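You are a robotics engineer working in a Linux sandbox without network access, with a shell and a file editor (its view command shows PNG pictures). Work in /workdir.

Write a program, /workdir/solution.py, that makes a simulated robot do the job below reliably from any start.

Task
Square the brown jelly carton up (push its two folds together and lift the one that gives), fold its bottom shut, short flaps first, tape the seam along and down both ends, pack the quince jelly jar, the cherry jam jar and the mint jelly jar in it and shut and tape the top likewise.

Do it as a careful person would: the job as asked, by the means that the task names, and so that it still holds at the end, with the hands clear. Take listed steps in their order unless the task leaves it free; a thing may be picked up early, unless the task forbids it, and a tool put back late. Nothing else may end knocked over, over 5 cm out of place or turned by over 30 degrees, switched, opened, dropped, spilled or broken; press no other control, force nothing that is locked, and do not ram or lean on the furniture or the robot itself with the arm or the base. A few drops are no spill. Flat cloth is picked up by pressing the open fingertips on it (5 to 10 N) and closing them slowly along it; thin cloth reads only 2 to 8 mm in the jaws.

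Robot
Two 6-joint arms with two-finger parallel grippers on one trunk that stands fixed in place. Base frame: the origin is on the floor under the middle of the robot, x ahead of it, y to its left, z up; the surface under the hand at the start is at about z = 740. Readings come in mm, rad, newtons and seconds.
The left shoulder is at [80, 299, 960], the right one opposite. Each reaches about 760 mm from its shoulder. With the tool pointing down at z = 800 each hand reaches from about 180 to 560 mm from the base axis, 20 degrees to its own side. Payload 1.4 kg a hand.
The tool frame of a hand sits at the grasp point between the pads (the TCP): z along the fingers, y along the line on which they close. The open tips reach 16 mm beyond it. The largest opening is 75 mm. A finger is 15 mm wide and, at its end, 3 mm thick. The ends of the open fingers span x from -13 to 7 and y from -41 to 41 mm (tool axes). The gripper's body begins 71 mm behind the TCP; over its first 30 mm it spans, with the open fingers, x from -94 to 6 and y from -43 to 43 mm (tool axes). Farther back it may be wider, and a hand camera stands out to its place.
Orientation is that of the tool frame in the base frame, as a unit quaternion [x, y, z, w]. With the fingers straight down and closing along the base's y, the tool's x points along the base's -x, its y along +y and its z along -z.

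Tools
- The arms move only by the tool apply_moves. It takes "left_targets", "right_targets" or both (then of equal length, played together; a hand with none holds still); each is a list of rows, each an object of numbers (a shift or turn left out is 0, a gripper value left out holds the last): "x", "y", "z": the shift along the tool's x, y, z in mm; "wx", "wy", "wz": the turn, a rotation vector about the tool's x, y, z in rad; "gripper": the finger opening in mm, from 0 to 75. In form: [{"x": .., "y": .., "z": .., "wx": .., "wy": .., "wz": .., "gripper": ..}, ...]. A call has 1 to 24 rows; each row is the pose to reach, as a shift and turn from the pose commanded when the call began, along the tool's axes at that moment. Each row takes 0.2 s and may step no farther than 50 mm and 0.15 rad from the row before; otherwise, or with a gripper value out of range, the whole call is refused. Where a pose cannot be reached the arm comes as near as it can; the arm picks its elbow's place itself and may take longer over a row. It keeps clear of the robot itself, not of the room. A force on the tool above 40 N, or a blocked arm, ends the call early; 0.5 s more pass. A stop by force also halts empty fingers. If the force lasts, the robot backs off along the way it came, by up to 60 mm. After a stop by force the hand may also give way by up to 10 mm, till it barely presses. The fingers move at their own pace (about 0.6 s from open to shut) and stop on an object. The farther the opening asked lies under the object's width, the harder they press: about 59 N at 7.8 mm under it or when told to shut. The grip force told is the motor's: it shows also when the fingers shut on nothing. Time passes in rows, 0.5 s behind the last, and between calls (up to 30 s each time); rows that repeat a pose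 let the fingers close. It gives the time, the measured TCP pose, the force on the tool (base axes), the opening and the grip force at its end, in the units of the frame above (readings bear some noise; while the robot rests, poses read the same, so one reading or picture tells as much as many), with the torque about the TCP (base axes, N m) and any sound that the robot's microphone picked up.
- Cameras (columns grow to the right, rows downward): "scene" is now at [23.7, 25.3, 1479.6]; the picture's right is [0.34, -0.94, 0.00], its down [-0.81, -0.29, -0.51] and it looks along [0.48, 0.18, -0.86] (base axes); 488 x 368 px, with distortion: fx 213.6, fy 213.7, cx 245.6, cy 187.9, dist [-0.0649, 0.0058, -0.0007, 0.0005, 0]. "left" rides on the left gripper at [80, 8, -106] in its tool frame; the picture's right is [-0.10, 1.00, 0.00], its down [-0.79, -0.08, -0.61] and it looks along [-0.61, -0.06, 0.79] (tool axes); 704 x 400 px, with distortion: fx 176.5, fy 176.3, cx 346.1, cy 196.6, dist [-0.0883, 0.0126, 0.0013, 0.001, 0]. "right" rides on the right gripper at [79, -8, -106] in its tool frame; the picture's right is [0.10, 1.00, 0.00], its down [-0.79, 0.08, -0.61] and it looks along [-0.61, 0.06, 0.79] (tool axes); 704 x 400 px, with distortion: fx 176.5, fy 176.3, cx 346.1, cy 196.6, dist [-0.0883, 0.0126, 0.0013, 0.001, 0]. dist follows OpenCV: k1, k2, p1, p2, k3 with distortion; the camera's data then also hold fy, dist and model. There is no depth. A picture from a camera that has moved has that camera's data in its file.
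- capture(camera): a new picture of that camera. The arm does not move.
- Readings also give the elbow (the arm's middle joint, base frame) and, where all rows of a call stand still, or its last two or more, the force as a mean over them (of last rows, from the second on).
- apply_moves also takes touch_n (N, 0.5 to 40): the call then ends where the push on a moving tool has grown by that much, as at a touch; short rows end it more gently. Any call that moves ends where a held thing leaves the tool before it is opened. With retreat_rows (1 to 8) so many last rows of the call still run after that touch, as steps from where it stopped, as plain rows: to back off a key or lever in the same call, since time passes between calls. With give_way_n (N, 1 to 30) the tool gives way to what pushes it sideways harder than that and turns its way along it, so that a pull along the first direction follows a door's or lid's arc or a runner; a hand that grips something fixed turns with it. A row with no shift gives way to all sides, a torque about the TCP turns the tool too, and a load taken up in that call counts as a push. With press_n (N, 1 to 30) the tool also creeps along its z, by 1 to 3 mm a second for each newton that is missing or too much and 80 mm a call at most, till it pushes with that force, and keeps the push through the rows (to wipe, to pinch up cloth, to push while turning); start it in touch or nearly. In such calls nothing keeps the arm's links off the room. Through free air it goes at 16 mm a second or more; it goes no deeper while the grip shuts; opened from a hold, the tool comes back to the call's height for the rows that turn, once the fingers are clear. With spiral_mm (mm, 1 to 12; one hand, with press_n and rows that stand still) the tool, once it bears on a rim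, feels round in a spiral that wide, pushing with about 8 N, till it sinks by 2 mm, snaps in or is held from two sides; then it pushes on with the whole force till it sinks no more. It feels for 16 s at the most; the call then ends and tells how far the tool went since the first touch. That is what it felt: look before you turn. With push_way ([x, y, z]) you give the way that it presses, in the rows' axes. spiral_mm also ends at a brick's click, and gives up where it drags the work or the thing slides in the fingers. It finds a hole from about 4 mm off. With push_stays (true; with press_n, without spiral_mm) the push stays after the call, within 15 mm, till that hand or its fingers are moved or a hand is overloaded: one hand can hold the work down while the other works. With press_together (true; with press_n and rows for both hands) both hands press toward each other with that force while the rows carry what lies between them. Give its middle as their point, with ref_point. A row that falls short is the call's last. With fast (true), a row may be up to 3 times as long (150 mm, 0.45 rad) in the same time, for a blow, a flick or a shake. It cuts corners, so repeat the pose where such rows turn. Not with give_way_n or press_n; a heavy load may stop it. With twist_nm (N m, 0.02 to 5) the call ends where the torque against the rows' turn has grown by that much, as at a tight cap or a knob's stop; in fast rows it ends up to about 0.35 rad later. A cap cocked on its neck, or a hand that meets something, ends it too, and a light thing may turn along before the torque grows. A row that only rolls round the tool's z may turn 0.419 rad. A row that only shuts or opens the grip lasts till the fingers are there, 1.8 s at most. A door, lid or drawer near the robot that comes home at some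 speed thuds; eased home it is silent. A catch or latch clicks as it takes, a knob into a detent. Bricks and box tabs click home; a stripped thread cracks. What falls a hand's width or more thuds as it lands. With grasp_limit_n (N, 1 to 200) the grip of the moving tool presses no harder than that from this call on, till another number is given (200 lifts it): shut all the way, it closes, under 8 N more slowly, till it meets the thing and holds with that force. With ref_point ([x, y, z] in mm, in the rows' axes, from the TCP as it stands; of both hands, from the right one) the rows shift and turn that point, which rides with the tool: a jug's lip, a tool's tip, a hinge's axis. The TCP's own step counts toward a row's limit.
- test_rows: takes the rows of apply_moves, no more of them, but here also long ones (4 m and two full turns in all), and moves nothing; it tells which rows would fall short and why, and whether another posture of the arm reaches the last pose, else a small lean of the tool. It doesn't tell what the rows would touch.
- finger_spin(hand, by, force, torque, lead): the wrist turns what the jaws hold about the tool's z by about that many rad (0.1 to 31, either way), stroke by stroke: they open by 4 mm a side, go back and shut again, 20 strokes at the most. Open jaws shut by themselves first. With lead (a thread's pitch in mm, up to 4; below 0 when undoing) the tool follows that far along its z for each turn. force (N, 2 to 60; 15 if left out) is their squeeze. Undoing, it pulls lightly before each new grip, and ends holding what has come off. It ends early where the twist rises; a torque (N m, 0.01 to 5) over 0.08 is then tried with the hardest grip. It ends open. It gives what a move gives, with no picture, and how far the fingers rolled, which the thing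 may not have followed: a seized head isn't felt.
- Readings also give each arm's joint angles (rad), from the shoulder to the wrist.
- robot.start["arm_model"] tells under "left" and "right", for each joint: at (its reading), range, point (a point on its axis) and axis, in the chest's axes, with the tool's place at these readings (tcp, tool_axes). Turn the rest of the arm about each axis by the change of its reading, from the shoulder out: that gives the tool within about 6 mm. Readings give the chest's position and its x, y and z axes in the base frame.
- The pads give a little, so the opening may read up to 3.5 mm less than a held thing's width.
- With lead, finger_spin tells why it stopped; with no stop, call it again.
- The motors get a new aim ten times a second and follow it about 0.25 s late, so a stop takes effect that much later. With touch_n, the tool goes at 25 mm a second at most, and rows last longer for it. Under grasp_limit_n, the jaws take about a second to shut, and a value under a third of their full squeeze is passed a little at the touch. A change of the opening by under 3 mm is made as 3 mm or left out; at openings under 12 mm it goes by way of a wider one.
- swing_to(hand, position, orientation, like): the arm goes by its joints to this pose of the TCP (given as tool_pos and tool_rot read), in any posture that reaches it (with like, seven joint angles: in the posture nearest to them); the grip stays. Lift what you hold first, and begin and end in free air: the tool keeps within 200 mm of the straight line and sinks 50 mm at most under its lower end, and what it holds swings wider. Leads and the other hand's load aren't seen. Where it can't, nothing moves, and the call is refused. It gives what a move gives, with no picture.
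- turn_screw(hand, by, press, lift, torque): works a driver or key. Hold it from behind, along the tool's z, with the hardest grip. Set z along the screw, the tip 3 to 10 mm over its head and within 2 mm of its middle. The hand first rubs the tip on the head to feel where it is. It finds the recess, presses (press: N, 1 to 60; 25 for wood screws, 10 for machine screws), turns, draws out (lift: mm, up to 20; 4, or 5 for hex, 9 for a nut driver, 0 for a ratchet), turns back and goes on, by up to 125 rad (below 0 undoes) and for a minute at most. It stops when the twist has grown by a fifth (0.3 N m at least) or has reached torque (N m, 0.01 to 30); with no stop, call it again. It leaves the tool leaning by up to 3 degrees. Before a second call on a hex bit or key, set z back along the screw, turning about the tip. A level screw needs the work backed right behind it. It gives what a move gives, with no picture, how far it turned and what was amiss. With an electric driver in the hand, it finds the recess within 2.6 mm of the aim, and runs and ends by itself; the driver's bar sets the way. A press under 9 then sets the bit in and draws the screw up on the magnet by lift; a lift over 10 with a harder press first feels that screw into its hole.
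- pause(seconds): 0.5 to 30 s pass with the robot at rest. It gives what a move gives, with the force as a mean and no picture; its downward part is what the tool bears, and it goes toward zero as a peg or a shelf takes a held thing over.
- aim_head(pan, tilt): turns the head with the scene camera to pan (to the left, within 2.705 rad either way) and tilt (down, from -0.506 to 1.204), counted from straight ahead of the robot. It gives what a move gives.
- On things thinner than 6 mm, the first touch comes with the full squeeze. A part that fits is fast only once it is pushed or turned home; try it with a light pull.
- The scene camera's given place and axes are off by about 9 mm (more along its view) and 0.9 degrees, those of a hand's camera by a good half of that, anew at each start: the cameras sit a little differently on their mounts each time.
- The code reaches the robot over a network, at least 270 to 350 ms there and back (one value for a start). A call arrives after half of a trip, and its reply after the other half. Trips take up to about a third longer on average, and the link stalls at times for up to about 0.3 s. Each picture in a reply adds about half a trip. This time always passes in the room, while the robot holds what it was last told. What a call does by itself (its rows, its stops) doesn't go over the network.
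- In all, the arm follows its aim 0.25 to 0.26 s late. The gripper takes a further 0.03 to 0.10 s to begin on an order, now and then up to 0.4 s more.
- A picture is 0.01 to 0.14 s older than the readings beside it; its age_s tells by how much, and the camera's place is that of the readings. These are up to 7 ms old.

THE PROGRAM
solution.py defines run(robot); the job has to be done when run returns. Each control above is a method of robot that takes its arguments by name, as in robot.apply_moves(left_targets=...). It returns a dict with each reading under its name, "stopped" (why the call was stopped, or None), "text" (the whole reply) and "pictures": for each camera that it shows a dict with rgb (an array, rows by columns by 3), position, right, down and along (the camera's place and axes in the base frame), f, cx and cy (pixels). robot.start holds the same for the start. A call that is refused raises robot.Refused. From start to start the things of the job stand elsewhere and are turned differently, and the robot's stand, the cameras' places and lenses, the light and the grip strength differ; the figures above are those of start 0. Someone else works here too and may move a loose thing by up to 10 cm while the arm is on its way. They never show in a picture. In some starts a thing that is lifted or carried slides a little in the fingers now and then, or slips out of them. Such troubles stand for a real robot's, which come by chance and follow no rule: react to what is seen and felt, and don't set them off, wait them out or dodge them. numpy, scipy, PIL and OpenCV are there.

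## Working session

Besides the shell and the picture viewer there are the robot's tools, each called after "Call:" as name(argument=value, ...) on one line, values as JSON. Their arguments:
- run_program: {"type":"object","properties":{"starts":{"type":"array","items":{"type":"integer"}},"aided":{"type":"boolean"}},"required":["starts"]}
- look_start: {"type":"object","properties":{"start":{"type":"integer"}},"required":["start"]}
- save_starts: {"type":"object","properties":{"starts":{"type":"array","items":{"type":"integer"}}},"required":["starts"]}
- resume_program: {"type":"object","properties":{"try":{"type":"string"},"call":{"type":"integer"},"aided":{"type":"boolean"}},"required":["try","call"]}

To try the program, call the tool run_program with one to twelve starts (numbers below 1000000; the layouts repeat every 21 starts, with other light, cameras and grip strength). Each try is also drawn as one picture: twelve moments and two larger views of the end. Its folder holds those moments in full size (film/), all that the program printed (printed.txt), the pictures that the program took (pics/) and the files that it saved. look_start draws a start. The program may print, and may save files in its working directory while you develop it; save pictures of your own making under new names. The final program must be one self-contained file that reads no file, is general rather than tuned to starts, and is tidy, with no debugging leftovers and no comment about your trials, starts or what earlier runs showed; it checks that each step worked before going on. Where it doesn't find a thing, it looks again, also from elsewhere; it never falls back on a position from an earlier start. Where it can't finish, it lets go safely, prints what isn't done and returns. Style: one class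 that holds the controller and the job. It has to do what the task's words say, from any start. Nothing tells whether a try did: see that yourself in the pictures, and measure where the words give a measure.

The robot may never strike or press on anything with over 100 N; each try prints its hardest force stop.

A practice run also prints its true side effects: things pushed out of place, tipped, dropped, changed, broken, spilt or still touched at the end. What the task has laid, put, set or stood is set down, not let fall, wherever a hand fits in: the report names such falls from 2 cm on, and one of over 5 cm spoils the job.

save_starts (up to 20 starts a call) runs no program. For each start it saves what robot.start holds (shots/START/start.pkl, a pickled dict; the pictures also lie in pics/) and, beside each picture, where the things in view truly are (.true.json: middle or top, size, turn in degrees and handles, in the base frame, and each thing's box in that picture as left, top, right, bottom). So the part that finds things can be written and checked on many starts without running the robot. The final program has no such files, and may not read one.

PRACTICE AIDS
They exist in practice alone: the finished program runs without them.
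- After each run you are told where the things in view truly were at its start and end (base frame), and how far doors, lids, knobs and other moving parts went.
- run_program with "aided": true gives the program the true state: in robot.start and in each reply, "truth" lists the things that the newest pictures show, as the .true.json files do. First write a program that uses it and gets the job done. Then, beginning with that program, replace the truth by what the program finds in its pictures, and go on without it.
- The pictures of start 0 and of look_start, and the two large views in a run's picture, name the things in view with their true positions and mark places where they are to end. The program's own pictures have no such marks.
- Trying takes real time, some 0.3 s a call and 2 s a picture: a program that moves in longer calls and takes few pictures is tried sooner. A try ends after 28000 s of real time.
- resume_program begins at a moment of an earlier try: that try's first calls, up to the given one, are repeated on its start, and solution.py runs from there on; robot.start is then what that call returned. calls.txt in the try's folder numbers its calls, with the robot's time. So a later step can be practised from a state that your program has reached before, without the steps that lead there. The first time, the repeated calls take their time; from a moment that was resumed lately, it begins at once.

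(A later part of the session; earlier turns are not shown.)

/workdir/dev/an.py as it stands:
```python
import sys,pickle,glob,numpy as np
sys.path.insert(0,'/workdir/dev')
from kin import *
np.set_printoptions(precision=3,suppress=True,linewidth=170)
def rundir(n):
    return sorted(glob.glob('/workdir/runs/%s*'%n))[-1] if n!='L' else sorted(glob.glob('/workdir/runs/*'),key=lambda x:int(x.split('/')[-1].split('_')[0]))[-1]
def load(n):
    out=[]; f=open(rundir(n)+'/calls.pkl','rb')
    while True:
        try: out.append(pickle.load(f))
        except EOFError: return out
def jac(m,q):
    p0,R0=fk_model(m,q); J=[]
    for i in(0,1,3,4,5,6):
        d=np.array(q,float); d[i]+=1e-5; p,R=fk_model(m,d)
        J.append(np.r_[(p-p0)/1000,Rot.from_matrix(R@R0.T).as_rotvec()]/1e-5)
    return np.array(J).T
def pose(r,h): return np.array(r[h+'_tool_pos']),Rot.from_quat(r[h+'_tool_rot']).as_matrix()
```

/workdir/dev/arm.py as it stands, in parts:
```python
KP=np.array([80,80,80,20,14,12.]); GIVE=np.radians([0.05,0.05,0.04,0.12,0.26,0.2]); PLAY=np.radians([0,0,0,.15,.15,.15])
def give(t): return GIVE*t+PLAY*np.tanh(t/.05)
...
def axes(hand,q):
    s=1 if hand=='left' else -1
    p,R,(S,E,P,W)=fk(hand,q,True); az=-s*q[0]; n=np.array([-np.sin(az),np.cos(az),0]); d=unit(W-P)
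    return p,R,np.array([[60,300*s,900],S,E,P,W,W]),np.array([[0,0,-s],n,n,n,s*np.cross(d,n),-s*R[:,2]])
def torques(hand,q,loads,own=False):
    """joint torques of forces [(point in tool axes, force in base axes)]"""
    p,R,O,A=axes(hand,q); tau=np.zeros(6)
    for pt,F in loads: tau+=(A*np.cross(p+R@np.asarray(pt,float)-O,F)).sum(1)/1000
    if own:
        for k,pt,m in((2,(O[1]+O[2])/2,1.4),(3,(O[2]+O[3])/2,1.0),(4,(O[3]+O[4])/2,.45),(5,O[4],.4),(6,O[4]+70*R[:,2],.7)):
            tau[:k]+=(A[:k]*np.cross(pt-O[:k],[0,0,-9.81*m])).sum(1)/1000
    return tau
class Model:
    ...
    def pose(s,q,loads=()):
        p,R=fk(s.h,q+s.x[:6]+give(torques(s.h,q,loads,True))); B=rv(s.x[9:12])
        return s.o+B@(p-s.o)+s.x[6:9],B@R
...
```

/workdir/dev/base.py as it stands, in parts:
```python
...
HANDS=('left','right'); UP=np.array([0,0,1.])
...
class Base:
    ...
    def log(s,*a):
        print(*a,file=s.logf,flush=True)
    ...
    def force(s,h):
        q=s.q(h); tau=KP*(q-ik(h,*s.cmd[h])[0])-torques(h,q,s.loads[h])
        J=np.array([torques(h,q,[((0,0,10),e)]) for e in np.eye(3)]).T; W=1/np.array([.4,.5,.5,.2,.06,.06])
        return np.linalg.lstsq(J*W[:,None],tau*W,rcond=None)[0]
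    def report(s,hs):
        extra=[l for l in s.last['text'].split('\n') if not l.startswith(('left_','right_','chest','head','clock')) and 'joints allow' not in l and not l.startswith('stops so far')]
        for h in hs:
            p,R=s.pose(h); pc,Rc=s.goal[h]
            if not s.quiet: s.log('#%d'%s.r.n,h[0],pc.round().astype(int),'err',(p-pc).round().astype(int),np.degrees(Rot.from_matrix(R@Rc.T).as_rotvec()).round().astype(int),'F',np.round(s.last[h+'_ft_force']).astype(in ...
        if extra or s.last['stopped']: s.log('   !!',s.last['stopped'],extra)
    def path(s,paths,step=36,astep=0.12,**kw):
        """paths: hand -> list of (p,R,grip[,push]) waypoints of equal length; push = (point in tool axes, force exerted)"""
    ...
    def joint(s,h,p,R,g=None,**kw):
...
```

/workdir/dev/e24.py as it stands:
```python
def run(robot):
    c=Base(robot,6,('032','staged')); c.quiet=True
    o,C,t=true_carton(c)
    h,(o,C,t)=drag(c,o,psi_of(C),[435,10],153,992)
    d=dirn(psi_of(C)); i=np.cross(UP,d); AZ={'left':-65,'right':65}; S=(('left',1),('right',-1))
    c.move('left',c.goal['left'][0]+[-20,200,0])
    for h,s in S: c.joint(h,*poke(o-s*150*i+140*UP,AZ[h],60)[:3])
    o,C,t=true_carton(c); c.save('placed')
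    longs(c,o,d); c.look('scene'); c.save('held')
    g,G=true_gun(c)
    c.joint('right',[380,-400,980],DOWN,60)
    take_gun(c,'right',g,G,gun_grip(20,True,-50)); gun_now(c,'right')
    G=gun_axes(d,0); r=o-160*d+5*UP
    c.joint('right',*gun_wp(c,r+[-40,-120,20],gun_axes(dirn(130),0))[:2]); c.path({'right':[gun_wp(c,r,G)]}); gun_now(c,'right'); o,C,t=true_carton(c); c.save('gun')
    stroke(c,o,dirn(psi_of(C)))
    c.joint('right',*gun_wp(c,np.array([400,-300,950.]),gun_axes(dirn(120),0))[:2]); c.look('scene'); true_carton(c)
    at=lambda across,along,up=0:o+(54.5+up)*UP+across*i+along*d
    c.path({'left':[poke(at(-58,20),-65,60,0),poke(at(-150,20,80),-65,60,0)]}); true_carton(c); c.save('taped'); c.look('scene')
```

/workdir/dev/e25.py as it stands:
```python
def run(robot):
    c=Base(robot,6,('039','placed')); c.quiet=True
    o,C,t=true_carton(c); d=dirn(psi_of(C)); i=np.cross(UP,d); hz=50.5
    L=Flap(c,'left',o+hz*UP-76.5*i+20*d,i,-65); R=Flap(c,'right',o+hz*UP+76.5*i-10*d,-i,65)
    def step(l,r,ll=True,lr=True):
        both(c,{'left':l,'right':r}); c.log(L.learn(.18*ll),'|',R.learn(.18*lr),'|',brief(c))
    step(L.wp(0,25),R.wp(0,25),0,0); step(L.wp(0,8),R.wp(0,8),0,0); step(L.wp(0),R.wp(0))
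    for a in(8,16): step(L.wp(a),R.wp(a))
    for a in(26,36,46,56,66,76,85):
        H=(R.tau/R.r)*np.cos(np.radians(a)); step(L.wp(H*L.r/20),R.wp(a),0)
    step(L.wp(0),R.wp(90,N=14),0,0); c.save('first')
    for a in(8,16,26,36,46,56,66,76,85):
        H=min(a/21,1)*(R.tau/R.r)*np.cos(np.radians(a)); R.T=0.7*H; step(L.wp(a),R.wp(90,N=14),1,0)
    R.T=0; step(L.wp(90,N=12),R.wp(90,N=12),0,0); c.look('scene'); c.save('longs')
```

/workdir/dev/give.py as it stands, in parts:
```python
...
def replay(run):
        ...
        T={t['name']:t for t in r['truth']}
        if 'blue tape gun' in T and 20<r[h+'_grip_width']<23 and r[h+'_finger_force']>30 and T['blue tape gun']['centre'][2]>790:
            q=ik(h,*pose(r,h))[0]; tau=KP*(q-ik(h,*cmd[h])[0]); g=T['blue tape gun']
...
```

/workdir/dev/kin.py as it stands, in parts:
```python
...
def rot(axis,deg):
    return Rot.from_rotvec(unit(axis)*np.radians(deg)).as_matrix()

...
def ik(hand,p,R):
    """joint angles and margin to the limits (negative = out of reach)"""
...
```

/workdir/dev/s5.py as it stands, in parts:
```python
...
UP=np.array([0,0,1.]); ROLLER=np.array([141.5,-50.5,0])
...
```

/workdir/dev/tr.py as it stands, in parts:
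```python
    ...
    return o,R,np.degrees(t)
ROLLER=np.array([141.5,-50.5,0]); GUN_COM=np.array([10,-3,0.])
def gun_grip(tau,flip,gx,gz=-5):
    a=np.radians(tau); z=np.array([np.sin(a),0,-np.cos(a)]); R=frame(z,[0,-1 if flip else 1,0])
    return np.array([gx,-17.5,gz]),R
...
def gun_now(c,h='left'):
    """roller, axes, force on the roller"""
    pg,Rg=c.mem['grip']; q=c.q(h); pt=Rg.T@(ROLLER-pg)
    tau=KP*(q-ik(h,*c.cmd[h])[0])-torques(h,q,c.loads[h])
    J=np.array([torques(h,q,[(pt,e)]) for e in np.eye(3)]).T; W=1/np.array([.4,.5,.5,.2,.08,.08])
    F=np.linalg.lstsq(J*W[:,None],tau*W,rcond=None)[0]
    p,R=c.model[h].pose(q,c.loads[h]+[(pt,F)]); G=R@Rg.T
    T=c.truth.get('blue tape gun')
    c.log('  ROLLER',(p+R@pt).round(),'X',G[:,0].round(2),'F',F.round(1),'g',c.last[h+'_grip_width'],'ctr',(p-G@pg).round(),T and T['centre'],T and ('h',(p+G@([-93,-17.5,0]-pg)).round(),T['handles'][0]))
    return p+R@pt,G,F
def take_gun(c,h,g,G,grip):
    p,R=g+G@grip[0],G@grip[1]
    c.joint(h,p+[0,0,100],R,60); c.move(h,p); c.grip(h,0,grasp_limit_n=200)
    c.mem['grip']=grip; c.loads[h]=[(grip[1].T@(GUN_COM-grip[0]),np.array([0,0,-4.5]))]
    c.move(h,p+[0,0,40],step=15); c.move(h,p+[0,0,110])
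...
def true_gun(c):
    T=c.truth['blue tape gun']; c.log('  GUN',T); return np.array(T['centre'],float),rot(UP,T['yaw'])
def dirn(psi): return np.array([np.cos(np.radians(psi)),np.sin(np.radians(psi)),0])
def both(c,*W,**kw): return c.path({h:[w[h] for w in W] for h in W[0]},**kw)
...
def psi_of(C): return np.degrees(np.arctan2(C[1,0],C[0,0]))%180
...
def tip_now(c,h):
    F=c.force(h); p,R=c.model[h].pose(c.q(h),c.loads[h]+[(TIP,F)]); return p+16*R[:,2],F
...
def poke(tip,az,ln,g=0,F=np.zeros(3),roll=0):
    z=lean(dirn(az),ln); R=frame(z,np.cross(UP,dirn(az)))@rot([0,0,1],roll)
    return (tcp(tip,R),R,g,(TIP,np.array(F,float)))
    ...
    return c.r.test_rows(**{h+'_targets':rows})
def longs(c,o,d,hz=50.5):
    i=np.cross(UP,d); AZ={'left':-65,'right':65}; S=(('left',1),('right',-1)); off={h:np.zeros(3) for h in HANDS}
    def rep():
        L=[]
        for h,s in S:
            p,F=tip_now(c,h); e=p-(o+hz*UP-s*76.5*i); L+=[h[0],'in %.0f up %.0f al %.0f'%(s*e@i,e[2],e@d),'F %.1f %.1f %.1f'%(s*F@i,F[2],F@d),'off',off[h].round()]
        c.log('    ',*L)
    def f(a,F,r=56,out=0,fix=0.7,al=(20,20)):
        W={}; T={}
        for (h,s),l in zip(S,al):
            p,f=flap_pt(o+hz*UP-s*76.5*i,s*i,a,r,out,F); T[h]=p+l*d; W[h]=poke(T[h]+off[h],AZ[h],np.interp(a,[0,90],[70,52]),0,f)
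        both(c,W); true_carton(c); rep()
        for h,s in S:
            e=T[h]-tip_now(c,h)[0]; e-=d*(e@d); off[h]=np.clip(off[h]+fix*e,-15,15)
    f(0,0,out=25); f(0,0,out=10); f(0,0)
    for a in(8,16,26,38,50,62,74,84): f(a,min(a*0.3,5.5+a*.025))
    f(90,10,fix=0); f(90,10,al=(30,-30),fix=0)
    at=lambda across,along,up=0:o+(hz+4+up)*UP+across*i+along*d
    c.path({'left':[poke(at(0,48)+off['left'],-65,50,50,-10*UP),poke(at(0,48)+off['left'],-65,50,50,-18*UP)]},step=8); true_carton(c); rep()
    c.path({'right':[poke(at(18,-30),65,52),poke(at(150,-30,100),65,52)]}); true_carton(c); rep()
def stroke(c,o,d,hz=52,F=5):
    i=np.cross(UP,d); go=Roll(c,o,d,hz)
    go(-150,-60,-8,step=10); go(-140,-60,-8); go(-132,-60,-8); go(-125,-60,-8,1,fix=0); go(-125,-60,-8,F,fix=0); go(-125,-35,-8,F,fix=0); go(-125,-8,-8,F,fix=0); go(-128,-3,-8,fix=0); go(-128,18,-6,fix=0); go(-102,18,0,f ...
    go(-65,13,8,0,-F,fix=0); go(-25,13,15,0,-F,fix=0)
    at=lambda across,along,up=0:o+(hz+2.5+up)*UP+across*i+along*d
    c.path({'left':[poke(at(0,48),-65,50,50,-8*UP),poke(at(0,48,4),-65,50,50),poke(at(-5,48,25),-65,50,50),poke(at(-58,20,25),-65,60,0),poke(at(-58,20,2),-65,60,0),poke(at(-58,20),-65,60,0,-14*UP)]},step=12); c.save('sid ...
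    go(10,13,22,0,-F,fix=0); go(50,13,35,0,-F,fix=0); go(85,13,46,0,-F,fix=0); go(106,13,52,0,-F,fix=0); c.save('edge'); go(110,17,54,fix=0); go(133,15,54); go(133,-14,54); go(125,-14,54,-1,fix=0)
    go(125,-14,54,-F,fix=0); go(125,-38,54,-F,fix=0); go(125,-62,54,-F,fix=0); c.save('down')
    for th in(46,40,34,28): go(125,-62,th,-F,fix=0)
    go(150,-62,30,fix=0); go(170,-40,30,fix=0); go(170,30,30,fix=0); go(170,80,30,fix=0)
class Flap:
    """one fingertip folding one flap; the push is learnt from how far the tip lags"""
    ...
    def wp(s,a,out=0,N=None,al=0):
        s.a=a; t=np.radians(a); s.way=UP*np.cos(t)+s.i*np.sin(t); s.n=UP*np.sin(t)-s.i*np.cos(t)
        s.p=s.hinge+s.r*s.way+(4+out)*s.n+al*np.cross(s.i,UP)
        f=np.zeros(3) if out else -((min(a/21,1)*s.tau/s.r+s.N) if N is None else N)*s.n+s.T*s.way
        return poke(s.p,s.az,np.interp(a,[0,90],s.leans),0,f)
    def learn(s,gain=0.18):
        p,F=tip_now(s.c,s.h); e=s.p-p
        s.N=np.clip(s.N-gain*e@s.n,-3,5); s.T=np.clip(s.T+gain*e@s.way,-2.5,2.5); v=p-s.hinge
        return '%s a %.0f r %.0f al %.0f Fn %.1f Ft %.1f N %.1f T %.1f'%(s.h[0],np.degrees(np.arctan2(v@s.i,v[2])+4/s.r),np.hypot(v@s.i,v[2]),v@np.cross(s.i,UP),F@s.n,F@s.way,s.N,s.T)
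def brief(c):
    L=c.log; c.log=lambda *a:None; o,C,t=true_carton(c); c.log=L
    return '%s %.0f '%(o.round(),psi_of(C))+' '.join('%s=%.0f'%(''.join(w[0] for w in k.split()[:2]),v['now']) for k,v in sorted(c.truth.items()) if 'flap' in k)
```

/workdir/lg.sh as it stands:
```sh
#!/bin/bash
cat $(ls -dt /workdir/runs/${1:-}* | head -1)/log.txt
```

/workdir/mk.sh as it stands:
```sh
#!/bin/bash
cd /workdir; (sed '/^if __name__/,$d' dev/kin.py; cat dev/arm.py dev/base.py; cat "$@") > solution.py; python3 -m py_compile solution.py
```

```bash
cd /workdir; cat > dev/kp.py <<'E'
from give import *
D=[]
for run in('033','037','039','040','031','030'):
    for cmd,r in replay(run):
        for h in('left','right'):
            q=ik(h,*pose(r,h))[0]; e=q-ik(h,*cmd[h])[0]; p,R,O,A=axes(h,q)
            F=np.array(r[h+'_ft_force']); M=np.array(r[h+'_moment'])
            t=(A*(np.cross(p-O,F)/1000+M)).sum(1); D.append((e,t,h=='left',int(run)))
e,t,L,run=map(np.array,zip(*D))
for j in range(6):
  for m in(L,~L):
    m=m&(np.abs(e).max(1)<.4); k=np.linalg.lstsq(np.c_[e[m,j],np.ones(m.sum())],t[m,j],rcond=None)[0]; print(j+1,k,'rms %.2f of %.2f'%(np.std(t[m,j]-k[0]*e[m,j]),np.std(t[m,j])),end=' | ')
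  print()
m=(run==40)&~L
for a,b in zip(e[m],t[m]): print((a*KP).round(2),b.round(2))
E
cd dev; python3 kp.py
```

```text
1 [72.464  0.012] rms 0.49 of 1.24 | 1 [21.74  -0.292] rms 0.83 of 0.94 | 
2 [83.602  0.269] rms 0.70 of 2.53 | 2 [26.46  -0.345] rms 1.43 of 1.82 | 
3 [75.657 -0.004] rms 0.76 of 2.66 | 3 [6.658 0.051] rms 1.58 of 1.63 | 
4 [10.468  0.081] rms 0.55 of 1.16 | 4 [5.029 0.076] rms 0.74 of 0.82 | 
5 [9.674 0.038] rms 0.20 of 0.45 | 5 [5.609 0.013] rms 0.29 of 0.37 | 
6 [ 6.86  -0.012] rms 0.11 of 0.16 | 6 [5.355 0.017] rms 0.17 of 0.25 | 
[-0.05 -0.76  0.21 -0.1   0.1   0.08] [-0.2  -0.31 -0.43 -0.19  0.05 -0.02]
[-0.05 -0.97  1.21  0.04 -0.05  0.04] [-0.03  0.1   0.59  0.31 -0.07  0.05]
[ 0.14 -0.72  0.92 -0.01 -0.03  0.04] [ 0.11  0.04  0.41  0.23 -0.16  0.09]
[-0.73 -0.52  0.95  0.14  0.04  0.07] [-0.43  0.34  1.34  0.67 -0.01  0.04]
[-1.31 -1.24  1.41  0.32  0.25  0.06] [-0.85  0.1   2.38  1.33 -0.22  0.13]
[-1.85 -1.31  1.04  0.38  0.25  0.06] [-1.03 -0.49  1.97  1.2  -0.11  0.13]
[-1.74 -1.82  0.55  0.42  0.19  0.06] [-1.3  -0.78  1.67  1.14 -0.01  0.08]
[-1.82 -2.47  0.32  0.06  0.1   0.08] [-1.35 -3.03 -1.1  -0.   -0.16  0.12]
[-1.66 -2.7  -0.76 -0.19 -0.13  0.05] [-1.03 -1.85  0.73  0.84 -0.14  0.1 ]
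[-1.15 -3.07 -0.98 -0.86 -0.24  0.08] [-0.34 -2.2   0.12  0.61 -0.43  0.19]
[-0.39 -2.93 -1.78 -1.27 -0.29  0.07] [-0.27 -1.26 -0.22  0.1  -0.22  0.02]
[-0.4  -2.79 -1.97 -1.79 -0.48  0.11] [ 0.19 -3.08 -2.32 -0.75 -0.39  0.14]
[-0.17 -5.75 -4.35 -3.21 -0.85  0.06] [-0.05 -5.29 -4.51 -1.75 -0.56  0.04]
[-0.18 -5.62 -3.63 -3.16 -0.79  0.01] [-0.26 -4.65 -3.4  -1.19 -0.54  0.03]
[-0.47 -4.53 -3.6  -2.84 -0.72 -0.02] [ 0.64 -3.55 -2.11 -0.61 -0.58  0.1 ]
[-0.18 -4.53 -3.36 -2.77 -0.63  0.01] [-0.27 -4.79 -3.87 -1.44 -0.34  0.01]
[-0.2  -4.51 -3.33 -2.76 -0.65  0.02] [-0.21 -4.26 -3.29 -1.17 -0.35 -0.01]
[-0.21 -4.16 -3.34 -2.21 -0.58 -0.03] [ 0.02 -3.55 -2.36 -0.72 -0.41  0.02]
[ 0.02 -4.04 -3.25 -2.06 -0.54 -0.05] [ 0.22 -3.42 -3.08 -1.22 -0.41 -0.05]
[-0.06 -3.55 -3.   -2.21 -0.6  -0.07] [ 0.06 -2.92 -2.68 -1.01 -0.32 -0.06]
[ 0.04 -3.59 -3.23 -2.34 -0.62 -0.06] [ 0.03 -3.65 -3.35 -1.24 -0.28 -0.04]
[ 0.34 -3.59 -3.49 -2.45 -0.59 -0.09] [ 0.62 -3.74 -3.58 -1.36 -0.43  0.01]
[ 0.43 -2.78 -2.8  -2.03 -0.43 -0.06] [ 0.21 -2.16 -2.04 -0.8  -0.23 -0.11]
```

```bash
cd /workdir; cat > dev/e26.py <<'E'
def run(robot):
    c=Base(robot,6,('039','placed')); c.quiet=True
    P={'left':np.array([430,330,740.]),'right':np.array([380,-250,740.])}
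    def show():
        r=c.r.pause(seconds=1); c.last=r
        for h in HANDS:
            q=c.q(h); e=q-ik(h,*c.cmd[h])[0]; p,R,O,A=axes(h,q); F=np.array(r[h+'_ft_force']); M=np.array(r[h+'_moment'])
            c.log(h[0],'KPe',(KP*e).round(2),'rep',(A*(np.cross(p-O,F)/1000+M)).sum(1).round(2),F,M,c.force(h).round(1),tip_now(c,h)[0].round())
    for az,ln in((0,50),(45,40)):
        AZ={'left':-az,'right':az}
        for h in HANDS: c.joint(h,*poke(P[h]+70*UP,AZ[h],ln)[:3])
        both(c,{h:poke(P[h]+10*UP,AZ[h],ln) for h in HANDS}); show()
        for F in(3,10,20,28,10):
            both(c,{h:poke(P[h]+4*UP,AZ[h],ln,0,-F*UP) for h in HANDS},step=10); c.log(az,F); show()
        both(c,{h:poke(P[h]+70*UP,AZ[h],ln) for h in HANDS})
E
./mk.sh dev/tr.py dev/e26.py
```

```text
(no output)
```

Call:
resume_program(try="039_start6", call=129)

```text
start 6: the program ran to its end; ended at 279 s after 30 calls; force stops 1, the hardest at 40 N; side effects: none; picture: runs/041_start6/film.png
truly, at the start (base frame, mm): quince jelly jar middle [517.0, 249.0, 776.0], turned 7.0 degrees; brown jelly carton inside top [435.0, 36.0, 818.0], turned -104.0 degrees; cherry jam jar middle [635.0, -6.0, 776.0], turned -33.0 degrees; mint jelly jar middle [336.0, -267.0, 776.0], turned -78.0 degrees; brown jelly carton back bottom flap middle [356.0, -99.0, 751.0], turned to 0.0 degrees (shut 90.0, open 0.0); brown jelly carton left bottom flap middle [404.0, 80.0, 748.0], turned to 0.0 degrees (shut 90.0, open 0.0); brown jelly carton back wall middle [442.0, -121.0, 751.0], turned to 178.0 degrees (shut 90.0, open 0.0); brown jelly carton front bottom flap middle [392.0, 46.0, 742.0], turned to 0.0 degrees (shut 90.0, open 0.0); brown jelly carton left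 wall middle [487.0, 59.0, 748.0], turned to 2.0 degrees (shut 90.0, open 0.0); brown jelly carton back top flap middle [528.0, -142.0, 751.0], turned to 0.0 degrees (shut 90.0, open 0.0); brown jelly carton left top flap middle [569.0, 38.0, 748.0], turned to 0.0 degrees (shut 90.0, open 0.0); blue tape gun middle [539.0, -406.0, 769.0], turned 10.0 degrees
truly, at the end (base frame, mm): brown jelly carton middle [400.0, -58.0, 866.0], turned -28.0 degrees; quince jelly jar middle [300.0, 559.0, 776.0], turned 7.0 degrees; brown jelly carton inside top [436.0, 9.0, 911.0], turned -28.0 degrees; cherry jam jar middle [397.0, 558.0, 776.0], turned 8.0 degrees; mint jelly jar middle [273.0, -598.0, 776.0], turned -79.0 degrees; blue tape gun middle [398.0, -440.0, 769.0], turned 80.0 degrees; brown jelly carton front top flap middle [400.0, -58.0, 778.0], turned to 0.7 degrees (shut 90.0, open 0.0); brown jelly carton front bottom flap middle [400.0, -58.0, 955.0], turned to 0.2 degrees (shut 90.0, open 0.0); brown jelly carton back top flap middle [478.0, 74.0, 778.0], turned to 0.6 degrees (shut 90.0, open 0.0); brown jelly carton back wall middle [478.0, 74.0, 866.0], turned to 92.6 degrees (shut 90.0, open 0.0); brown jelly carton right top flap middle [538.0, -45.0, 782.0], turned to -0.0 degrees (shut 90.0, open 0.0); brown jelly carton right bottom flap middle [505.0, -25.0, 912.0], turned to 92.2 degrees (shut 90.0, open 0.0); brown jelly carton left top flap middle [340.0, 60.0, 782.0], turned to -0.0 degrees (shut 90.0, open 0.0); brown jelly carton left wall middle [340.0, 60.0, 866.0], turned to 87.4 degrees (shut 90.0, open 0.0); brown jelly carton back bottom flap middle [478.0, 74.0, 955.0], turned to 0.0 degrees (shut 90.0, open 0.0); brown jelly carton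 left bottom flap middle [373.0, 41.0, 912.0], turned to 91.5 degrees (shut 90.0, open 0.0)
truly, parts that move: brown jelly carton back bottom flap turns from 90 (shut) to 0 (open) degrees: 0 at the start, 0 to 0 on the way, 0 at the end; brown jelly carton left bottom flap turns from 90 (shut) to 0 (open) degrees: 0 at the start, 0 to 91.5 on the way, 91.5 at the end; brown jelly carton back wall turns from 90 (shut) to 0 (open) degrees: 178 at the start, 92.6 to 178 on the way, 92.6 at the end; brown jelly carton front bottom flap turns from 90 (shut) to 0 (open) degrees: 0 at the start, 0 to 0.2 on the way, 0.2 at the end; brown jelly carton left wall turns from 90 (shut) to 0 (open) degrees: 2 at the start, 2 to 87.4 on the way, 87.4 at the end; brown jelly carton back top flap turns from 90 (shut) to 0 (open) degrees: 0 at the start, 0 to 0.6 on the way, 0.6 at the end; brown jelly carton left top flap turns from 90 (shut) to 0 (open) degrees: 0 at the start, 0 to 0 on the way, -0 at the end; brown jelly carton right bottom flap turns from 90 (shut) to 0 (open) degrees: 92.2 at the start, 92.2 to 92.2 on the way, 92.2 at the end
```

```bash
cd /workdir; ./lg.sh | cut -c1-210
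```

```text
l KPe [ 0.25  0.35 -0.86  0.12 -0.07 -0.04] rep [-0.05 -0.71 -0.42 -0.3   0.03 -0.01] [-0.1  0.1  2.2] [0.   0.02 0.01] [ 3.  -0.1 -3.5] [433. 328. 749.]
r KPe [ 0.03 -1.06  0.22  0.07 -0.05  0.02] rep [-0.21 -0.24 -0.31 -0.18  0.13 -0.  ] [ 0.6 -0.5  0.4] [ 0.   -0.03 -0.03] [-2.9  0.1  3.9] [ 382. -249.  752.]
0 3
l KPe [ 0.48 -1.49 -0.65 -0.31 -0.02  0.01] rep [ 0.05 -1.84 -0.12 -0.46 -0.04 -0.01] [-3.2 -0.3  7.6] [-0.03  0.06 -0.03] [-1.3 -0.4  4.5] [430. 327. 743.]
r KPe [ 0.48 -2.16  0.71 -0.58  0.12  0.02] rep [ 0.06 -2.15 -0.44 -0.94  0.07 -0.03] [-2.5 -0.4  9.7] [0.   0.12 0.05] [-6.6 -0.7 11.6] [ 378. -251.  745.]
0 10
l KPe [ 0.35 -3.52 -1.72 -1.92 -0.09  0.04] rep [-0.05 -3.67 -1.33 -1.34  0.01 -0.05] [-2.9  0.  12.8] [-0.02  0.04 -0.03] [-0.8 -0.7 11.8] [431. 327. 745.]
r KPe [ 0.34 -3.46 -0.14 -2.33  0.24 -0.01] rep [ 0.08 -2.62  0.25 -1.04  0.14 -0.03] [-5.6 -0.7 13.2] [-0.01  0.01  0.01] [-6.4 -0.8 19.5] [ 380. -251.  747.]
0 20
l KPe [ 0.24 -5.52 -2.04 -4.81 -0.18  0.07] rep [ 0.11 -5.54 -2.1  -2.23 -0.08 -0.01] [-3.8 -0.6 18.9] [-0.03 -0.04  0.  ] [-1.2 -1.1 23.6] [431. 326. 745.]
r KPe [ 0.03 -5.65 -1.54 -4.28  0.31 -0.03] rep [-0.07 -5.37 -1.91 -2.73  0.36 -0.03] [-3.6 -0.7 21.6] [-0.07 -0.03 -0.04] [-5.8 -0.6 29.1] [ 380. -252.  746.]
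0 28
l KPe [-0.27 -8.15 -3.43 -5.97 -0.43  0.04] rep [ 0.41 -6.57 -3.02 -2.86 -0.32  0.04] [-2.8 -1.3 21.1] [-0.07 -0.23 -0.03] [-1.5 -1.9 32. ] [428. 324. 743.]
r KPe [ 0.86 -6.42 -2.24 -5.95  0.64  0.01] rep [ 0.2  -6.02 -2.   -3.09  0.28 -0.05] [-4.1 -0.1 24.6] [-0.07 -0.06  0.03] [-5.2 -1.1 37. ] [ 375. -253.  742.]
0 10
l KPe [-0.34 -2.25 -0.28 -3.06 -0.34 -0.02] rep [ 0.12 -2.62  0.19 -0.75 -0.13 -0.  ] [-5.8 -0.6 11. ] [-0.05 -0.14 -0.07] [-0.7 -1.6 13. ] [431. 327. 745.]
r KPe [ 0.68 -2.18  0.42 -3.    0.4  -0.01] rep [ 0.2  -2.7   0.53 -1.07  0.16  0.01] [-6.7 -0.2 14. ] [-0.05 -0.05 -0.07] [-6.4 -1.3 20.4] [ 380. -252.  747.]
l KPe [ 0.42 -0.9   0.56 -0.15  0.05  0.13] rep [-0.11 -0.33 -0.62 -0.32  0.03 -0.01] [1.3 0.3 0.2] [0.   0.   0.05] [-1.2  0.5  1.7] [431. 329. 752.]
r KPe [ 0.24 -0.22  0.05 -0.1   0.06  0.06] rep [ 0.11 -0.31 -0.14 -0.04 -0.1   0.01] [-0.2  0.3  1.3] [-0.02  0.03  0.01] [ 0.  -0.2  0. ] [ 383. -251.  750.]
   !! stopped in row 1 (left hand): the force on the tool passed its limit at 40 N (the readings are from after the stop); the commanded pose is now the measured one ['stopped in row 1 (left hand): the force on
45 3
l KPe [-0.01  0.01  0.04 -0.01 -0.   -0.  ] rep [ 0.21 -0.21 -0.25 -0.13 -0.08 -0.04] [ 0.5 -0.5  0.3] [ 0.04 -0.02 -0.01] [ 0.  -0.  -0.1] [426. 329. 743.]
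r KPe [ 0.03  0.01  0.11 -0.04  0.03 -0.  ] rep [ 0.22 -0.22 -0.25 -0.09 -0.16  0.03] [0.4 0.7 0.7] [0.02 0.05 0.02] [ 0.1 -0.  -0.3] [ 379. -250.  744.]
45 10
l KPe [ 0.21 -3.95 -1.51 -0.6  -0.57  0.06] rep [-0.13 -3.75 -1.73 -0.34 -0.57  0.05] [-1.8  0.2 12.2] [-0.04  0.01  0.  ] [-1.3  0.1 11.6] [426. 328. 743.]
r KPe [ 0.44 -3.58 -1.32 -1.06 -0.49  0.07] rep [-0.23 -3.71 -1.82 -0.79 -0.57  0.03] [-2.2 -1.1 14.6] [-0.03  0.03  0.02] [-0.9 -0.6 11.5] [ 381. -250.  745.]
45 20
l KPe [-0.17 -7.17 -3.2  -1.52 -1.45  0.12] rep [-0.43 -7.73 -3.69 -0.85 -1.12  0.01] [-3.4  1.  24.8] [-0.01 -0.04 -0.04] [-1.1 -1.  22.3] [428. 326. 744.]
r KPe [ 0.22 -6.29 -3.28 -2.03 -1.03  0.06] rep [-0.1  -6.45 -3.04 -1.31 -1.13  0.14] [-4.  -0.8 25.8] [-0.07  0.09 -0.02] [-0.7 -0.5 21.4] [ 381. -251.  744.]
45 28
l KPe [-0.47 -8.91 -4.69 -1.9  -2.03  0.1 ] rep [-0.24 -9.13 -4.18 -0.92 -1.58  0.04] [-4.   0.4 29.7] [-0.06 -0.17 -0.03] [-0.1 -1.7 28.7] [423. 324. 740.]
r KPe [ 0.35 -7.74 -4.05 -2.88 -1.48  0.08] rep [-0.24 -7.91 -3.74 -1.69 -1.37  0.1 ] [-4.5 -1.4 31.7] [-0.05 -0.01  0.  ] [ 0.7  0.6 26.4] [ 376. -250.  740.]
45 10
l KPe [-0.55 -3.45 -1.65 -0.64 -0.93  0.1 ] rep [-0.82 -3.83 -2.13 -0.58 -0.39 -0.  ] [-1.1  2.2 11.7] [-0.14 -0.03 -0.01] [-1.4 -1.  12.7] [426. 327. 743.]
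r KPe [-0.07 -3.45 -0.93 -1.29 -0.62  0.06] rep [-0.1  -2.96 -1.01 -0.46 -0.59  0.09] [-3.2 -0.7 12.5] [ 0.02 -0.03 -0.02] [-1.2 -0.5 12.6] [ 381. -250.  745.]
```

```bash
cd /workdir; sed -i 's/KP=np.array(\[80,80,80,20,14,12.\])/KP=np.array([80,80,80,10,10,10.])/' dev/arm.py; cd dev; python3 give.py | head -4; cat > gunw.py <<'E'
from give import *
exec(open('base.py').read()); exec(open('tr.py').read())
pg,Rg=gun_grip(20,True,-50); h='right'; A=[];b=[];b2=[]
for run in('033','034','035','036','037','038'):
    for cmd,r in replay(run):
        T={t['name']:t for t in r['truth']}
        if 'blue tape gun' in T and 20<r[h+'_grip_width']<23 and r[h+'_finger_force']>30 and T['blue tape gun']['centre'][2]>790:
            q=ik(h,*pose(r,h))[0]; tau=KP*(q-ik(h,*cmd[h])[0]); p,R,O,Ax=axes(h,q); ro=p+R@Rg.T@(ROLLER-pg)
            if ro[2]>945 or np.linalg.norm(ro[:2]-[410,20])>140:
                g=np.array([0,0,-1.]); t0=torques(h,q,[((0,0,0),g)])
                A.append(np.c_[t0,np.array([torques(h,q,[(e,g)])-t0 for e in Rg]).T]); b.append(tau); b2.append((Ax*(np.cross(p-O,r[h+'_ft_force'])/1000+r[h+'_moment'])).sum(1))
A=np.array(A); print(len(A))
for b in(np.array(b),np.array(b2)):
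    W=1/np.array([.3,.6,.6,.15,.07,.05]); x=np.linalg.lstsq((A*W[:,None]).reshape(-1,4),(b*W).ravel(),rcond=None)[0]; print(x[0],x[1:]/x[0]+pg,np.std(b-A@x,axis=0))
    print([ (np.sum((A@x)[:,j]*b[:,j])/np.sum((A@x)[:,j]**2)).round(2) for j in range(1,6)])
E
python3 gunw.py
```

```text
106
[0.086 0.048 0.044 0.175 0.316 0.017] [ 0.108  0.121 -0.197  0.221  0.094  0.133] [ 50.125 -18.491  15.011 -34.878  -0.125 -23.593] [-0.124  0.281 -0.462  0.648 -0.76  -0.   ] 0.8378314284911506
old 0.948856769322876
[0.682 0.905 0.784 0.782 0.805 1.071]
25
4.111341721743078 [-85.982  27.251  60.29 ] [1.594 1.244 1.162 0.221 0.215 0.197]
[np.float64(0.76), np.float64(1.33), np.float64(1.01), np.float64(1.03), np.float64(0.98)]
4.947580537172403 [14.387  4.756 -2.588] [0.711 0.613 1.262 0.908 0.361 0.158]
[np.float64(0.96), np.float64(0.98), np.float64(1.13), np.float64(0.87), np.float64(0.91)]
```

```bash
cd /workdir; sed -i 's/GIVE=np.radians(\[0.05,0.05,0.04,0.12,0.26,0.2\])/GIVE=np.radians([0.06,0.05,0.045,0.2,0.3,0.15])/' dev/arm.py; sed -i 's/GUN_COM=np.array(\[10,-3,0.\])/GUN_COM=np.array([14,3,0.])/; s/np.array(\[0,0,-4.5\])/np.array([0,0,-4.7])/' dev/tr.py; sed -i 's/-10\*d,-i,65/+20*d,-i,65/' dev/e25.py; ./mk.sh dev/tr.py dev/e25.py
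```

```text
(no output)
```

Call:
resume_program(try="039_start6", call=129, aided=true)

```text
start 6: the program ran to its end; ended at 254 s after 24 calls; force stops 0; side effects: jelly carton front bottom is still touched; picture: runs/042_start6/film.png
truly, at the start (base frame, mm): quince jelly jar middle [517.0, 249.0, 776.0], turned 7.0 degrees; brown jelly carton inside top [435.0, 36.0, 818.0], turned -104.0 degrees; cherry jam jar middle [635.0, -6.0, 776.0], turned -33.0 degrees; mint jelly jar middle [336.0, -267.0, 776.0], turned -78.0 degrees; brown jelly carton back bottom flap middle [356.0, -99.0, 751.0], turned to 0.0 degrees (shut 90.0, open 0.0); brown jelly carton left bottom flap middle [404.0, 80.0, 748.0], turned to 0.0 degrees (shut 90.0, open 0.0); brown jelly carton back wall middle [442.0, -121.0, 751.0], turned to 178.0 degrees (shut 90.0, open 0.0); brown jelly carton front bottom flap middle [392.0, 46.0, 742.0], turned to 0.0 degrees (shut 90.0, open 0.0); brown jelly carton left wall middle [487.0, 59.0, 748.0], turned to 2.0 degrees (shut 90.0, open 0.0); brown jelly carton back top flap middle [528.0, -142.0, 751.0], turned to 0.0 degrees (shut 90.0, open 0.0); brown jelly carton left top flap middle [569.0, 38.0, 748.0], turned to 0.0 degrees (shut 90.0, open 0.0); blue tape gun middle [539.0, -406.0, 769.0], turned 10.0 degrees
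truly, at the end (base frame, mm): brown jelly carton middle [345.0, -146.0, 866.0], turned -27.0 degrees; brown jelly carton back wall middle [419.0, -12.0, 866.0], turned to 92.3 degrees (shut 90.0, open 0.0); brown jelly carton left bottom flap middle [315.0, -47.0, 911.0], turned to 93.6 degrees (shut 90.0, open 0.0); brown jelly carton back bottom flap middle [418.0, -12.0, 955.0], turned to 1.3 degrees (shut 90.0, open 0.0); brown jelly carton front bottom flap middle [362.0, -112.0, 917.0], turned to 90.4 degrees (shut 90.0, open 0.0); brown jelly carton left wall middle [282.0, -29.0, 866.0], turned to 87.7 degrees (shut 90.0, open 0.0); brown jelly carton right bottom flap middle [448.0, -111.0, 912.0], turned to 92.1 degrees (shut 90.0, open 0.0); brown jelly carton back top flap middle [419.0, -10.0, 778.0], turned to -1.8 degrees (shut 90.0, open 0.0); brown jelly carton left top flap middle [282.0, -29.0, 781.0], turned to -0.0 degrees (shut 90.0, open 0.0); blue tape gun middle [398.0, -440.0, 769.0], turned 80.0 degrees
truly, parts that move: brown jelly carton back bottom flap turns from 90 (shut) to 0 (open) degrees: 0 at the start, 0 to 14.5 on the way, 1.3 at the end; brown jelly carton left bottom flap turns from 90 (shut) to 0 (open) degrees: 0 at the start, 0 to 93.6 on the way, 93.6 at the end; brown jelly carton back wall turns from 90 (shut) to 0 (open) degrees: 178 at the start, 92.3 to 178 on the way, 92.3 at the end; brown jelly carton front bottom flap turns from 90 (shut) to 0 (open) degrees: 0 at the start, 0 to 90.4 on the way, 90.4 at the end; brown jelly carton left wall turns from 90 (shut) to 0 (open) degrees: 2 at the start, 2 to 87.7 on the way, 87.7 at the end; brown jelly carton back top flap turns from 90 (shut) to 0 (open) degrees: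 0 at the start, -2.2 to 2 on the way, -1.8 at the end; brown jelly carton left top flap turns from 90 (shut) to 0 (open) degrees: 0 at the start, 0 to 0 on the way, -0 at the end; brown jelly carton right bottom flap turns from 90 (shut) to 0 (open) degrees: 92.2 at the start, 92.1 to 92.2 on the way, 92.1 at the end
```

```bash
cd /workdir; ./lg.sh | cut -c1-170
```

```text
  CARTON [439.   8. 866.] X [ 0.88 -0.47  0.  ] Y [ 0. -0. -1.] open 87.4 bb=0 bt=1 fb=0 ft=1 lb=92 lt=-0 rb=92 rt=-0
l a -29 r 60 al -2 Fn 0.0 Ft -0.4 N 0.0 T 0.0 | r a -21 r 65 al 2 Fn 0.9 Ft 0.9 N 0.0 T 0.0 | [439.   8. 866.] 152 bb=0 bt=1 fb=0 ft=1 lb=92 lt=-0 rb=92 rt=-0
l a -11 r 53 al -1 Fn -0.3 Ft -0.2 N 0.0 T 0.0 | r a -11 r 54 al -1 Fn 2.1 Ft 0.5 N 0.0 T 0.0 | [439.   8. 866.] 152 bb=0 bt=1 fb=0 ft=1 lb=92 lt=-0 rb=92 rt=-0
l a -2 r 52 al -2 Fn -0.5 Ft -0.1 N 0.3 T 0.5 | r a -2 r 54 al -1 Fn 2.2 Ft 0.7 N 0.3 T 0.1 | [439.   8. 866.] 152 bb=0 bt=1 fb=0 ft=1 lb=92 lt=-0 rb=92 rt=-0
l a 12 r 52 al 2 Fn 2.7 Ft 0.4 N -0.3 T 0.8 | r a 7 r 56 al 2 Fn 5.6 Ft 0.6 N 0.5 T -0.3 | [437.   7. 866.] 153 bb=7 bt=1 fb=8 ft=1 lb=92 lt=-0 rb=92 rt=-0
l a 19 r 52 al 2 Fn 5.4 Ft 0.1 N -0.8 T 1.1 | r a 14 r 51 al 2 Fn 8.6 Ft 0.1 N 0.8 T 0.4 | [437.   6. 866.] 153 bb=13 bt=0 fb=15 ft=1 lb=92 lt=-0 rb=92 rt=-0
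l a 18 r 53 al 1 Fn 6.6 Ft -0.6 N -0.8 T 1.1 | r a 26 r 51 al 1 Fn 9.3 Ft -0.7 N 0.7 T 0.9 | [437.   7. 866.] 153 bb=14 bt=1 fb=25 ft=1 lb=92 lt=-0 rb=92 rt=-0
l a 17 r 52 al 0 Fn 5.5 Ft -1.1 N -0.8 T 1.1 | r a 36 r 51 al 1 Fn 8.9 Ft -1.4 N 0.8 T 1.4 | [438.   7. 866.] 153 bb=14 bt=1 fb=33 ft=0 lb=92 lt=-0 rb=92 rt=-0
l a 15 r 52 al -0 Fn 4.4 Ft -1.6 N -0.8 T 1.1 | r a 46 r 52 al 1 Fn 9.1 Ft -1.9 N 0.7 T 1.8 | [439.   9. 866.] 152 bb=14 bt=2 fb=44 ft=-0 lb=92 lt=-0 rb=92 rt=-0
l a 10 r 52 al -0 Fn 3.8 Ft -1.5 N -0.8 T 1.1 | r a 58 r 52 al 1 Fn 8.1 Ft -1.8 N 0.5 T 2.1 | [439.   9. 866.] 152 bb=10 bt=2 fb=56 ft=-1 lb=92 lt=-0 rb=92 rt=-0
l a 6 r 55 al -2 Fn 2.6 Ft -1.0 N -0.8 T 1.1 | r a 67 r 53 al 1 Fn 8.2 Ft -2.3 N 0.2 T 2.3 | [439.   9. 866.] 152 bb=7 bt=2 fb=67 ft=-1 lb=92 lt=-0 rb=92 rt=-0
l a 2 r 58 al -4 Fn 1.5 Ft -1.2 N -0.8 T 1.1 | r a 79 r 53 al 1 Fn 6.8 Ft -1.6 N -0.4 T 2.5 | [439.   9. 866.] 152 bb=4 bt=2 fb=80 ft=-1 lb=92 lt=-0 rb=92 rt=-0
l a -1 r 62 al -5 Fn 0.3 Ft -0.4 N -0.8 T 1.1 | r a 87 r 58 al -1 Fn 5.8 Ft -0.5 N -0.7 T 1.9 | [439.   9. 866.] 152 bb=1 bt=1 fb=89 ft=-0 lb=92 lt=-0 rb=92 rt=-0
l a -3 r 63 al -6 Fn -0.4 Ft -0.2 N -0.8 T 1.1 | r a 89 r 58 al -1 Fn 13.5 Ft -0.7 N -0.7 T 1.9 | [439.   9. 866.] 152 bb=1 bt=1 fb=90 ft=-0 lb=92 lt=-0 rb=92 rt=-0
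SAVE first call 142
l a 9 r 60 al -3 Fn 1.9 Ft 0.1 N -1.0 T -0.0 | r a 89 r 59 al -0 Fn 13.3 Ft -0.4 N -0.7 T 2.1 | [436.   4. 866.] 152 bb=4 bt=-2 fb=90 ft=3 lb=92 lt=-0 rb=92 rt=-0
l a 28 r 58 al 4 Fn 3.0 Ft 0.9 N -3.0 T -0.7 | r a 90 r 59 al -2 Fn 12.8 Ft -1.8 N -0.7 T 2.5 | [429.  -9. 865.] 152 bb=6 bt=-2 fb=90 ft=14 lb=92 lt=-0 rb=92 rt=-0
l a 43 r 48 al 11 Fn 2.8 Ft 0.4 N -3.0 T 0.6 | r a 93 r 57 al -2 Fn 11.8 Ft -2.0 N -0.7 T 2.5 | [424. -18. 866.] 153 bb=4 bt=-2 fb=90 ft=4 lb=92 lt=-0 rb=92 rt=-0
l a 50 r 51 al 10 Fn 4.0 Ft -0.3 N -3.0 T 1.3 | r a 97 r 55 al -3 Fn 11.3 Ft -1.1 N -0.7 T 2.5 | [421. -23. 866.] 154 bb=5 bt=-2 fb=90 ft=6 lb=92 lt=-0 rb=92 rt=-0
l a 61 r 53 al 10 Fn 3.1 Ft -1.1 N -3.0 T 1.6 | r a 103 r 52 al -5 Fn 11.0 Ft -0.9 N -0.7 T 2.5 | [416. -31. 866.] 154 bb=4 bt=-2 fb=90 ft=7 lb=92 lt=-0 rb=92 rt=-0
l a 73 r 59 al 12 Fn 1.9 Ft -0.9 N -3.0 T 0.9 | r a 113 r 48 al -5 Fn 9.9 Ft -0.2 N -0.7 T 2.5 | [408. -43. 866.] 154 bb=1 bt=-2 fb=90 ft=5 lb=92 lt=-0 rb=92 rt=-0
l a 96 r 61 al 23 Fn 0.2 Ft 0.1 N -3.0 T 0.8 | r a 154 r 48 al -12 Fn 6.3 Ft 0.5 N -0.7 T 2.2 | [383. -76. 866.] 153 bb=1 bt=-2 fb=90 ft=4 lb=94 lt=-0 rb=92 rt=-0
l a 105 r 60 al 23 Fn 0.7 Ft -0.1 N -3.0 T 0.7 | r a 157 r 47 al -12 Fn 6.5 Ft 0.7 N -0.7 T 1.3 | [382. -78. 866.] 153 bb=1 bt=-2 fb=90 ft=5 lb=94 lt=-0 rb=92 rt=-0
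l a 115 r 59 al 22 Fn 0.8 Ft -0.0 N -3.0 T 0.8 | r a 158 r 47 al -13 Fn 6.2 Ft 1.7 N -0.7 T 0.5 | [382. -79. 866.] 153 bb=1 bt=-2 fb=90 ft=5 lb=94 lt=-0 rb=92 rt=-0
l a 148 r 83 al 61 Fn 0.8 Ft -0.0 N -3.0 T 0.8 | r a 159 r 47 al -12 Fn 4.4 Ft 1.4 N -0.7 T 0.0 | [382. -79. 866.] 153 bb=1 bt=-2 fb=90 ft=5 lb=94 lt=-0 rb=92 rt=-0
SAVE longs call 153
```

```bash
cd /workdir; python3 - <<'E'
s=open('dev/tr.py').read()
a=s.index('def longs('); b=s.index('def stroke(')
s=s[:a]+'''def longs(c,o,d,hz=50.5,err=0):
    i=np.cross(UP,d); o=o+err*i
    L=Flap(c,'left',o+hz*UP-76.5*i+10*d,i,-65); R=Flap(c,'right',o+hz*UP+76.5*i+10*d,-i,65)
    def step(l,r,g=.18):
        both(c,{'left':l,'right':r}); c.log(L.learn(g),'|',R.learn(g),'|',brief(c))
    step(L.wp(0,25),R.wp(0,25),0); step(L.wp(0,8),R.wp(0,8),0); step(L.wp(0),R.wp(0))
    for a in(8,16,26,38,50,62,74,85): step(L.wp(a),R.wp(a))
    L.T=R.T=0; step(L.wp(90,N=9),R.wp(90,N=9),0)
    at=lambda across,along,up=0:o+(hz+4+up)*UP+across*i+along*d
    both(c,{'left':poke(at(-22,40),-65,52,0,-9*UP),'right':poke(at(22,-35),65,52,0,-9*UP)},step=10); c.log(brief(c))
    c.path({'left':[poke(at(0,48),-65,50,50,-10*UP),poke(at(0,48),-65,50,50,-15*UP)]},step=8); c.log(brief(c))
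    c.path({'right':[poke(at(22,-35),65,52),poke(at(40,-35,30),65,52),poke(at(150,-30,100),65,52)]}); c.log(brief(c))
'''+s[b:]
open('dev/tr.py','w').write(s)
s=open('dev/e24.py').read()
a=s.index('    h,(o,C,t)=drag'); b=s.index("    longs(c,o,d)")
s=s[:a].replace("('032','staged')","('039','placed')")+"    d=dirn(psi_of(C)); i=np.cross(UP,d)\n"+s[b:].replace('longs(c,o,d)','longs(c,o,d,err=6)').replace('g,G=true_gun(c)','g,G=np.array([398,-440,769.]),rot(UP,80)')
open('dev/e24.py','w').write(s)
E
./mk.sh dev/tr.py dev/e24.py
```

```text
(no output)
```

Call:
resume_program(try="039_start6", call=129, aided=true)

```text
start 6: the program ran to its end; ended at 349 s after 62 calls; force stops 0; side effects: porch tape gun is still touched; picture: runs/043_start6/film.png
truly, at the start (base frame, mm): quince jelly jar middle [517.0, 249.0, 776.0], turned 7.0 degrees; brown jelly carton inside top [435.0, 36.0, 818.0], turned -104.0 degrees; cherry jam jar middle [635.0, -6.0, 776.0], turned -33.0 degrees; mint jelly jar middle [336.0, -267.0, 776.0], turned -78.0 degrees; brown jelly carton back bottom flap middle [356.0, -99.0, 751.0], turned to 0.0 degrees (shut 90.0, open 0.0); brown jelly carton left bottom flap middle [404.0, 80.0, 748.0], turned to 0.0 degrees (shut 90.0, open 0.0); brown jelly carton back wall middle [442.0, -121.0, 751.0], turned to 178.0 degrees (shut 90.0, open 0.0); brown jelly carton front bottom flap middle [392.0, 46.0, 742.0], turned to 0.0 degrees (shut 90.0, open 0.0); brown jelly carton left wall middle [487.0, 59.0, 748.0], turned to 2.0 degrees (shut 90.0, open 0.0); brown jelly carton back top flap middle [528.0, -142.0, 751.0], turned to 0.0 degrees (shut 90.0, open 0.0); brown jelly carton left top flap middle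 [569.0, 38.0, 748.0], turned to 0.0 degrees (shut 90.0, open 0.0); blue tape gun middle [539.0, -406.0, 769.0], turned 10.0 degrees
truly, at the end (base frame, mm): brown jelly carton middle [464.0, -356.0, 866.0], turned 19.0 degrees; quince jelly jar middle [300.0, 559.0, 776.0], turned 7.0 degrees; cherry jam jar middle [397.0, 558.0, 776.0], turned 8.0 degrees; mint jelly jar middle [273.0, -598.0, 776.0], turned -79.0 degrees; blue tape gun middle [431.0, -343.0, 1092.0], turned 20.0 degrees; brown jelly carton front bottom flap middle [455.0, -328.0, 942.0], turned to 50.1 degrees (shut 90.0, open 0.0); brown jelly carton back bottom flap middle [431.0, -237.0, 940.0], turned to 53.2 degrees (shut 90.0, open 0.0); brown jelly carton left bottom flap middle [373.0, -307.0, 912.0], turned to 91.4 degrees (shut 90.0, open 0.0); brown jelly carton right bottom flap middle [512.0, -257.0, 912.0], turned to 92.1 degrees (shut 90.0, open 0.0); brown jelly carton left wall middle [336.0, -318.0, 866.0], turned to 87.4 degrees (shut 90.0, open 0.0); brown jelly carton back wall middle [421.0, -208.0, 866.0], turned to 92.6 degrees (shut 90.0, open 0.0); brown jelly carton left top flap middle [336.0, -318.0, 782.0], turned to -0.0 degrees (shut 90.0, open 0.0); brown jelly carton back top flap middle [421.0, -208.0, 778.0], turned to -1.3 degrees (shut 90.0, open 0.0)
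truly, parts that move: brown jelly carton back bottom flap turns from 90 (shut) to 0 (open) degrees: 0 at the start, 0 to 90.4 on the way, 53.2 at the end; brown jelly carton left bottom flap turns from 90 (shut) to 0 (open) degrees: 0 at the start, 0 to 91.5 on the way, 91.4 at the end; brown jelly carton back wall turns from 90 (shut) to 0 (open) degrees: 178 at the start, 87.6 to 178 on the way, 92.6 at the end; brown jelly carton front bottom flap turns from 90 (shut) to 0 (open) degrees: 0 at the start, 0 to 90.4 on the way, 50.1 at the end; brown jelly carton left wall turns from 90 (shut) to 0 (open) degrees: 2 at the start, 2 to 92.4 on the way, 87.4 at the end; brown jelly carton back top flap turns from 90 (shut) to 0 (open) degrees: 0 at the start, -3.6 to 3.6 on the way, -1.3 at the end; brown jelly carton left top flap turns from 90 (shut) to 0 (open) degrees: 0 at the start, 0 to 0 on the way, -0 at the end; brown jelly carton right bottom flap turns from 90 (shut) to 0 (open) degrees: 92.2 at the start, 92.1 to 92.2 on the way, 92.1 at the end
```

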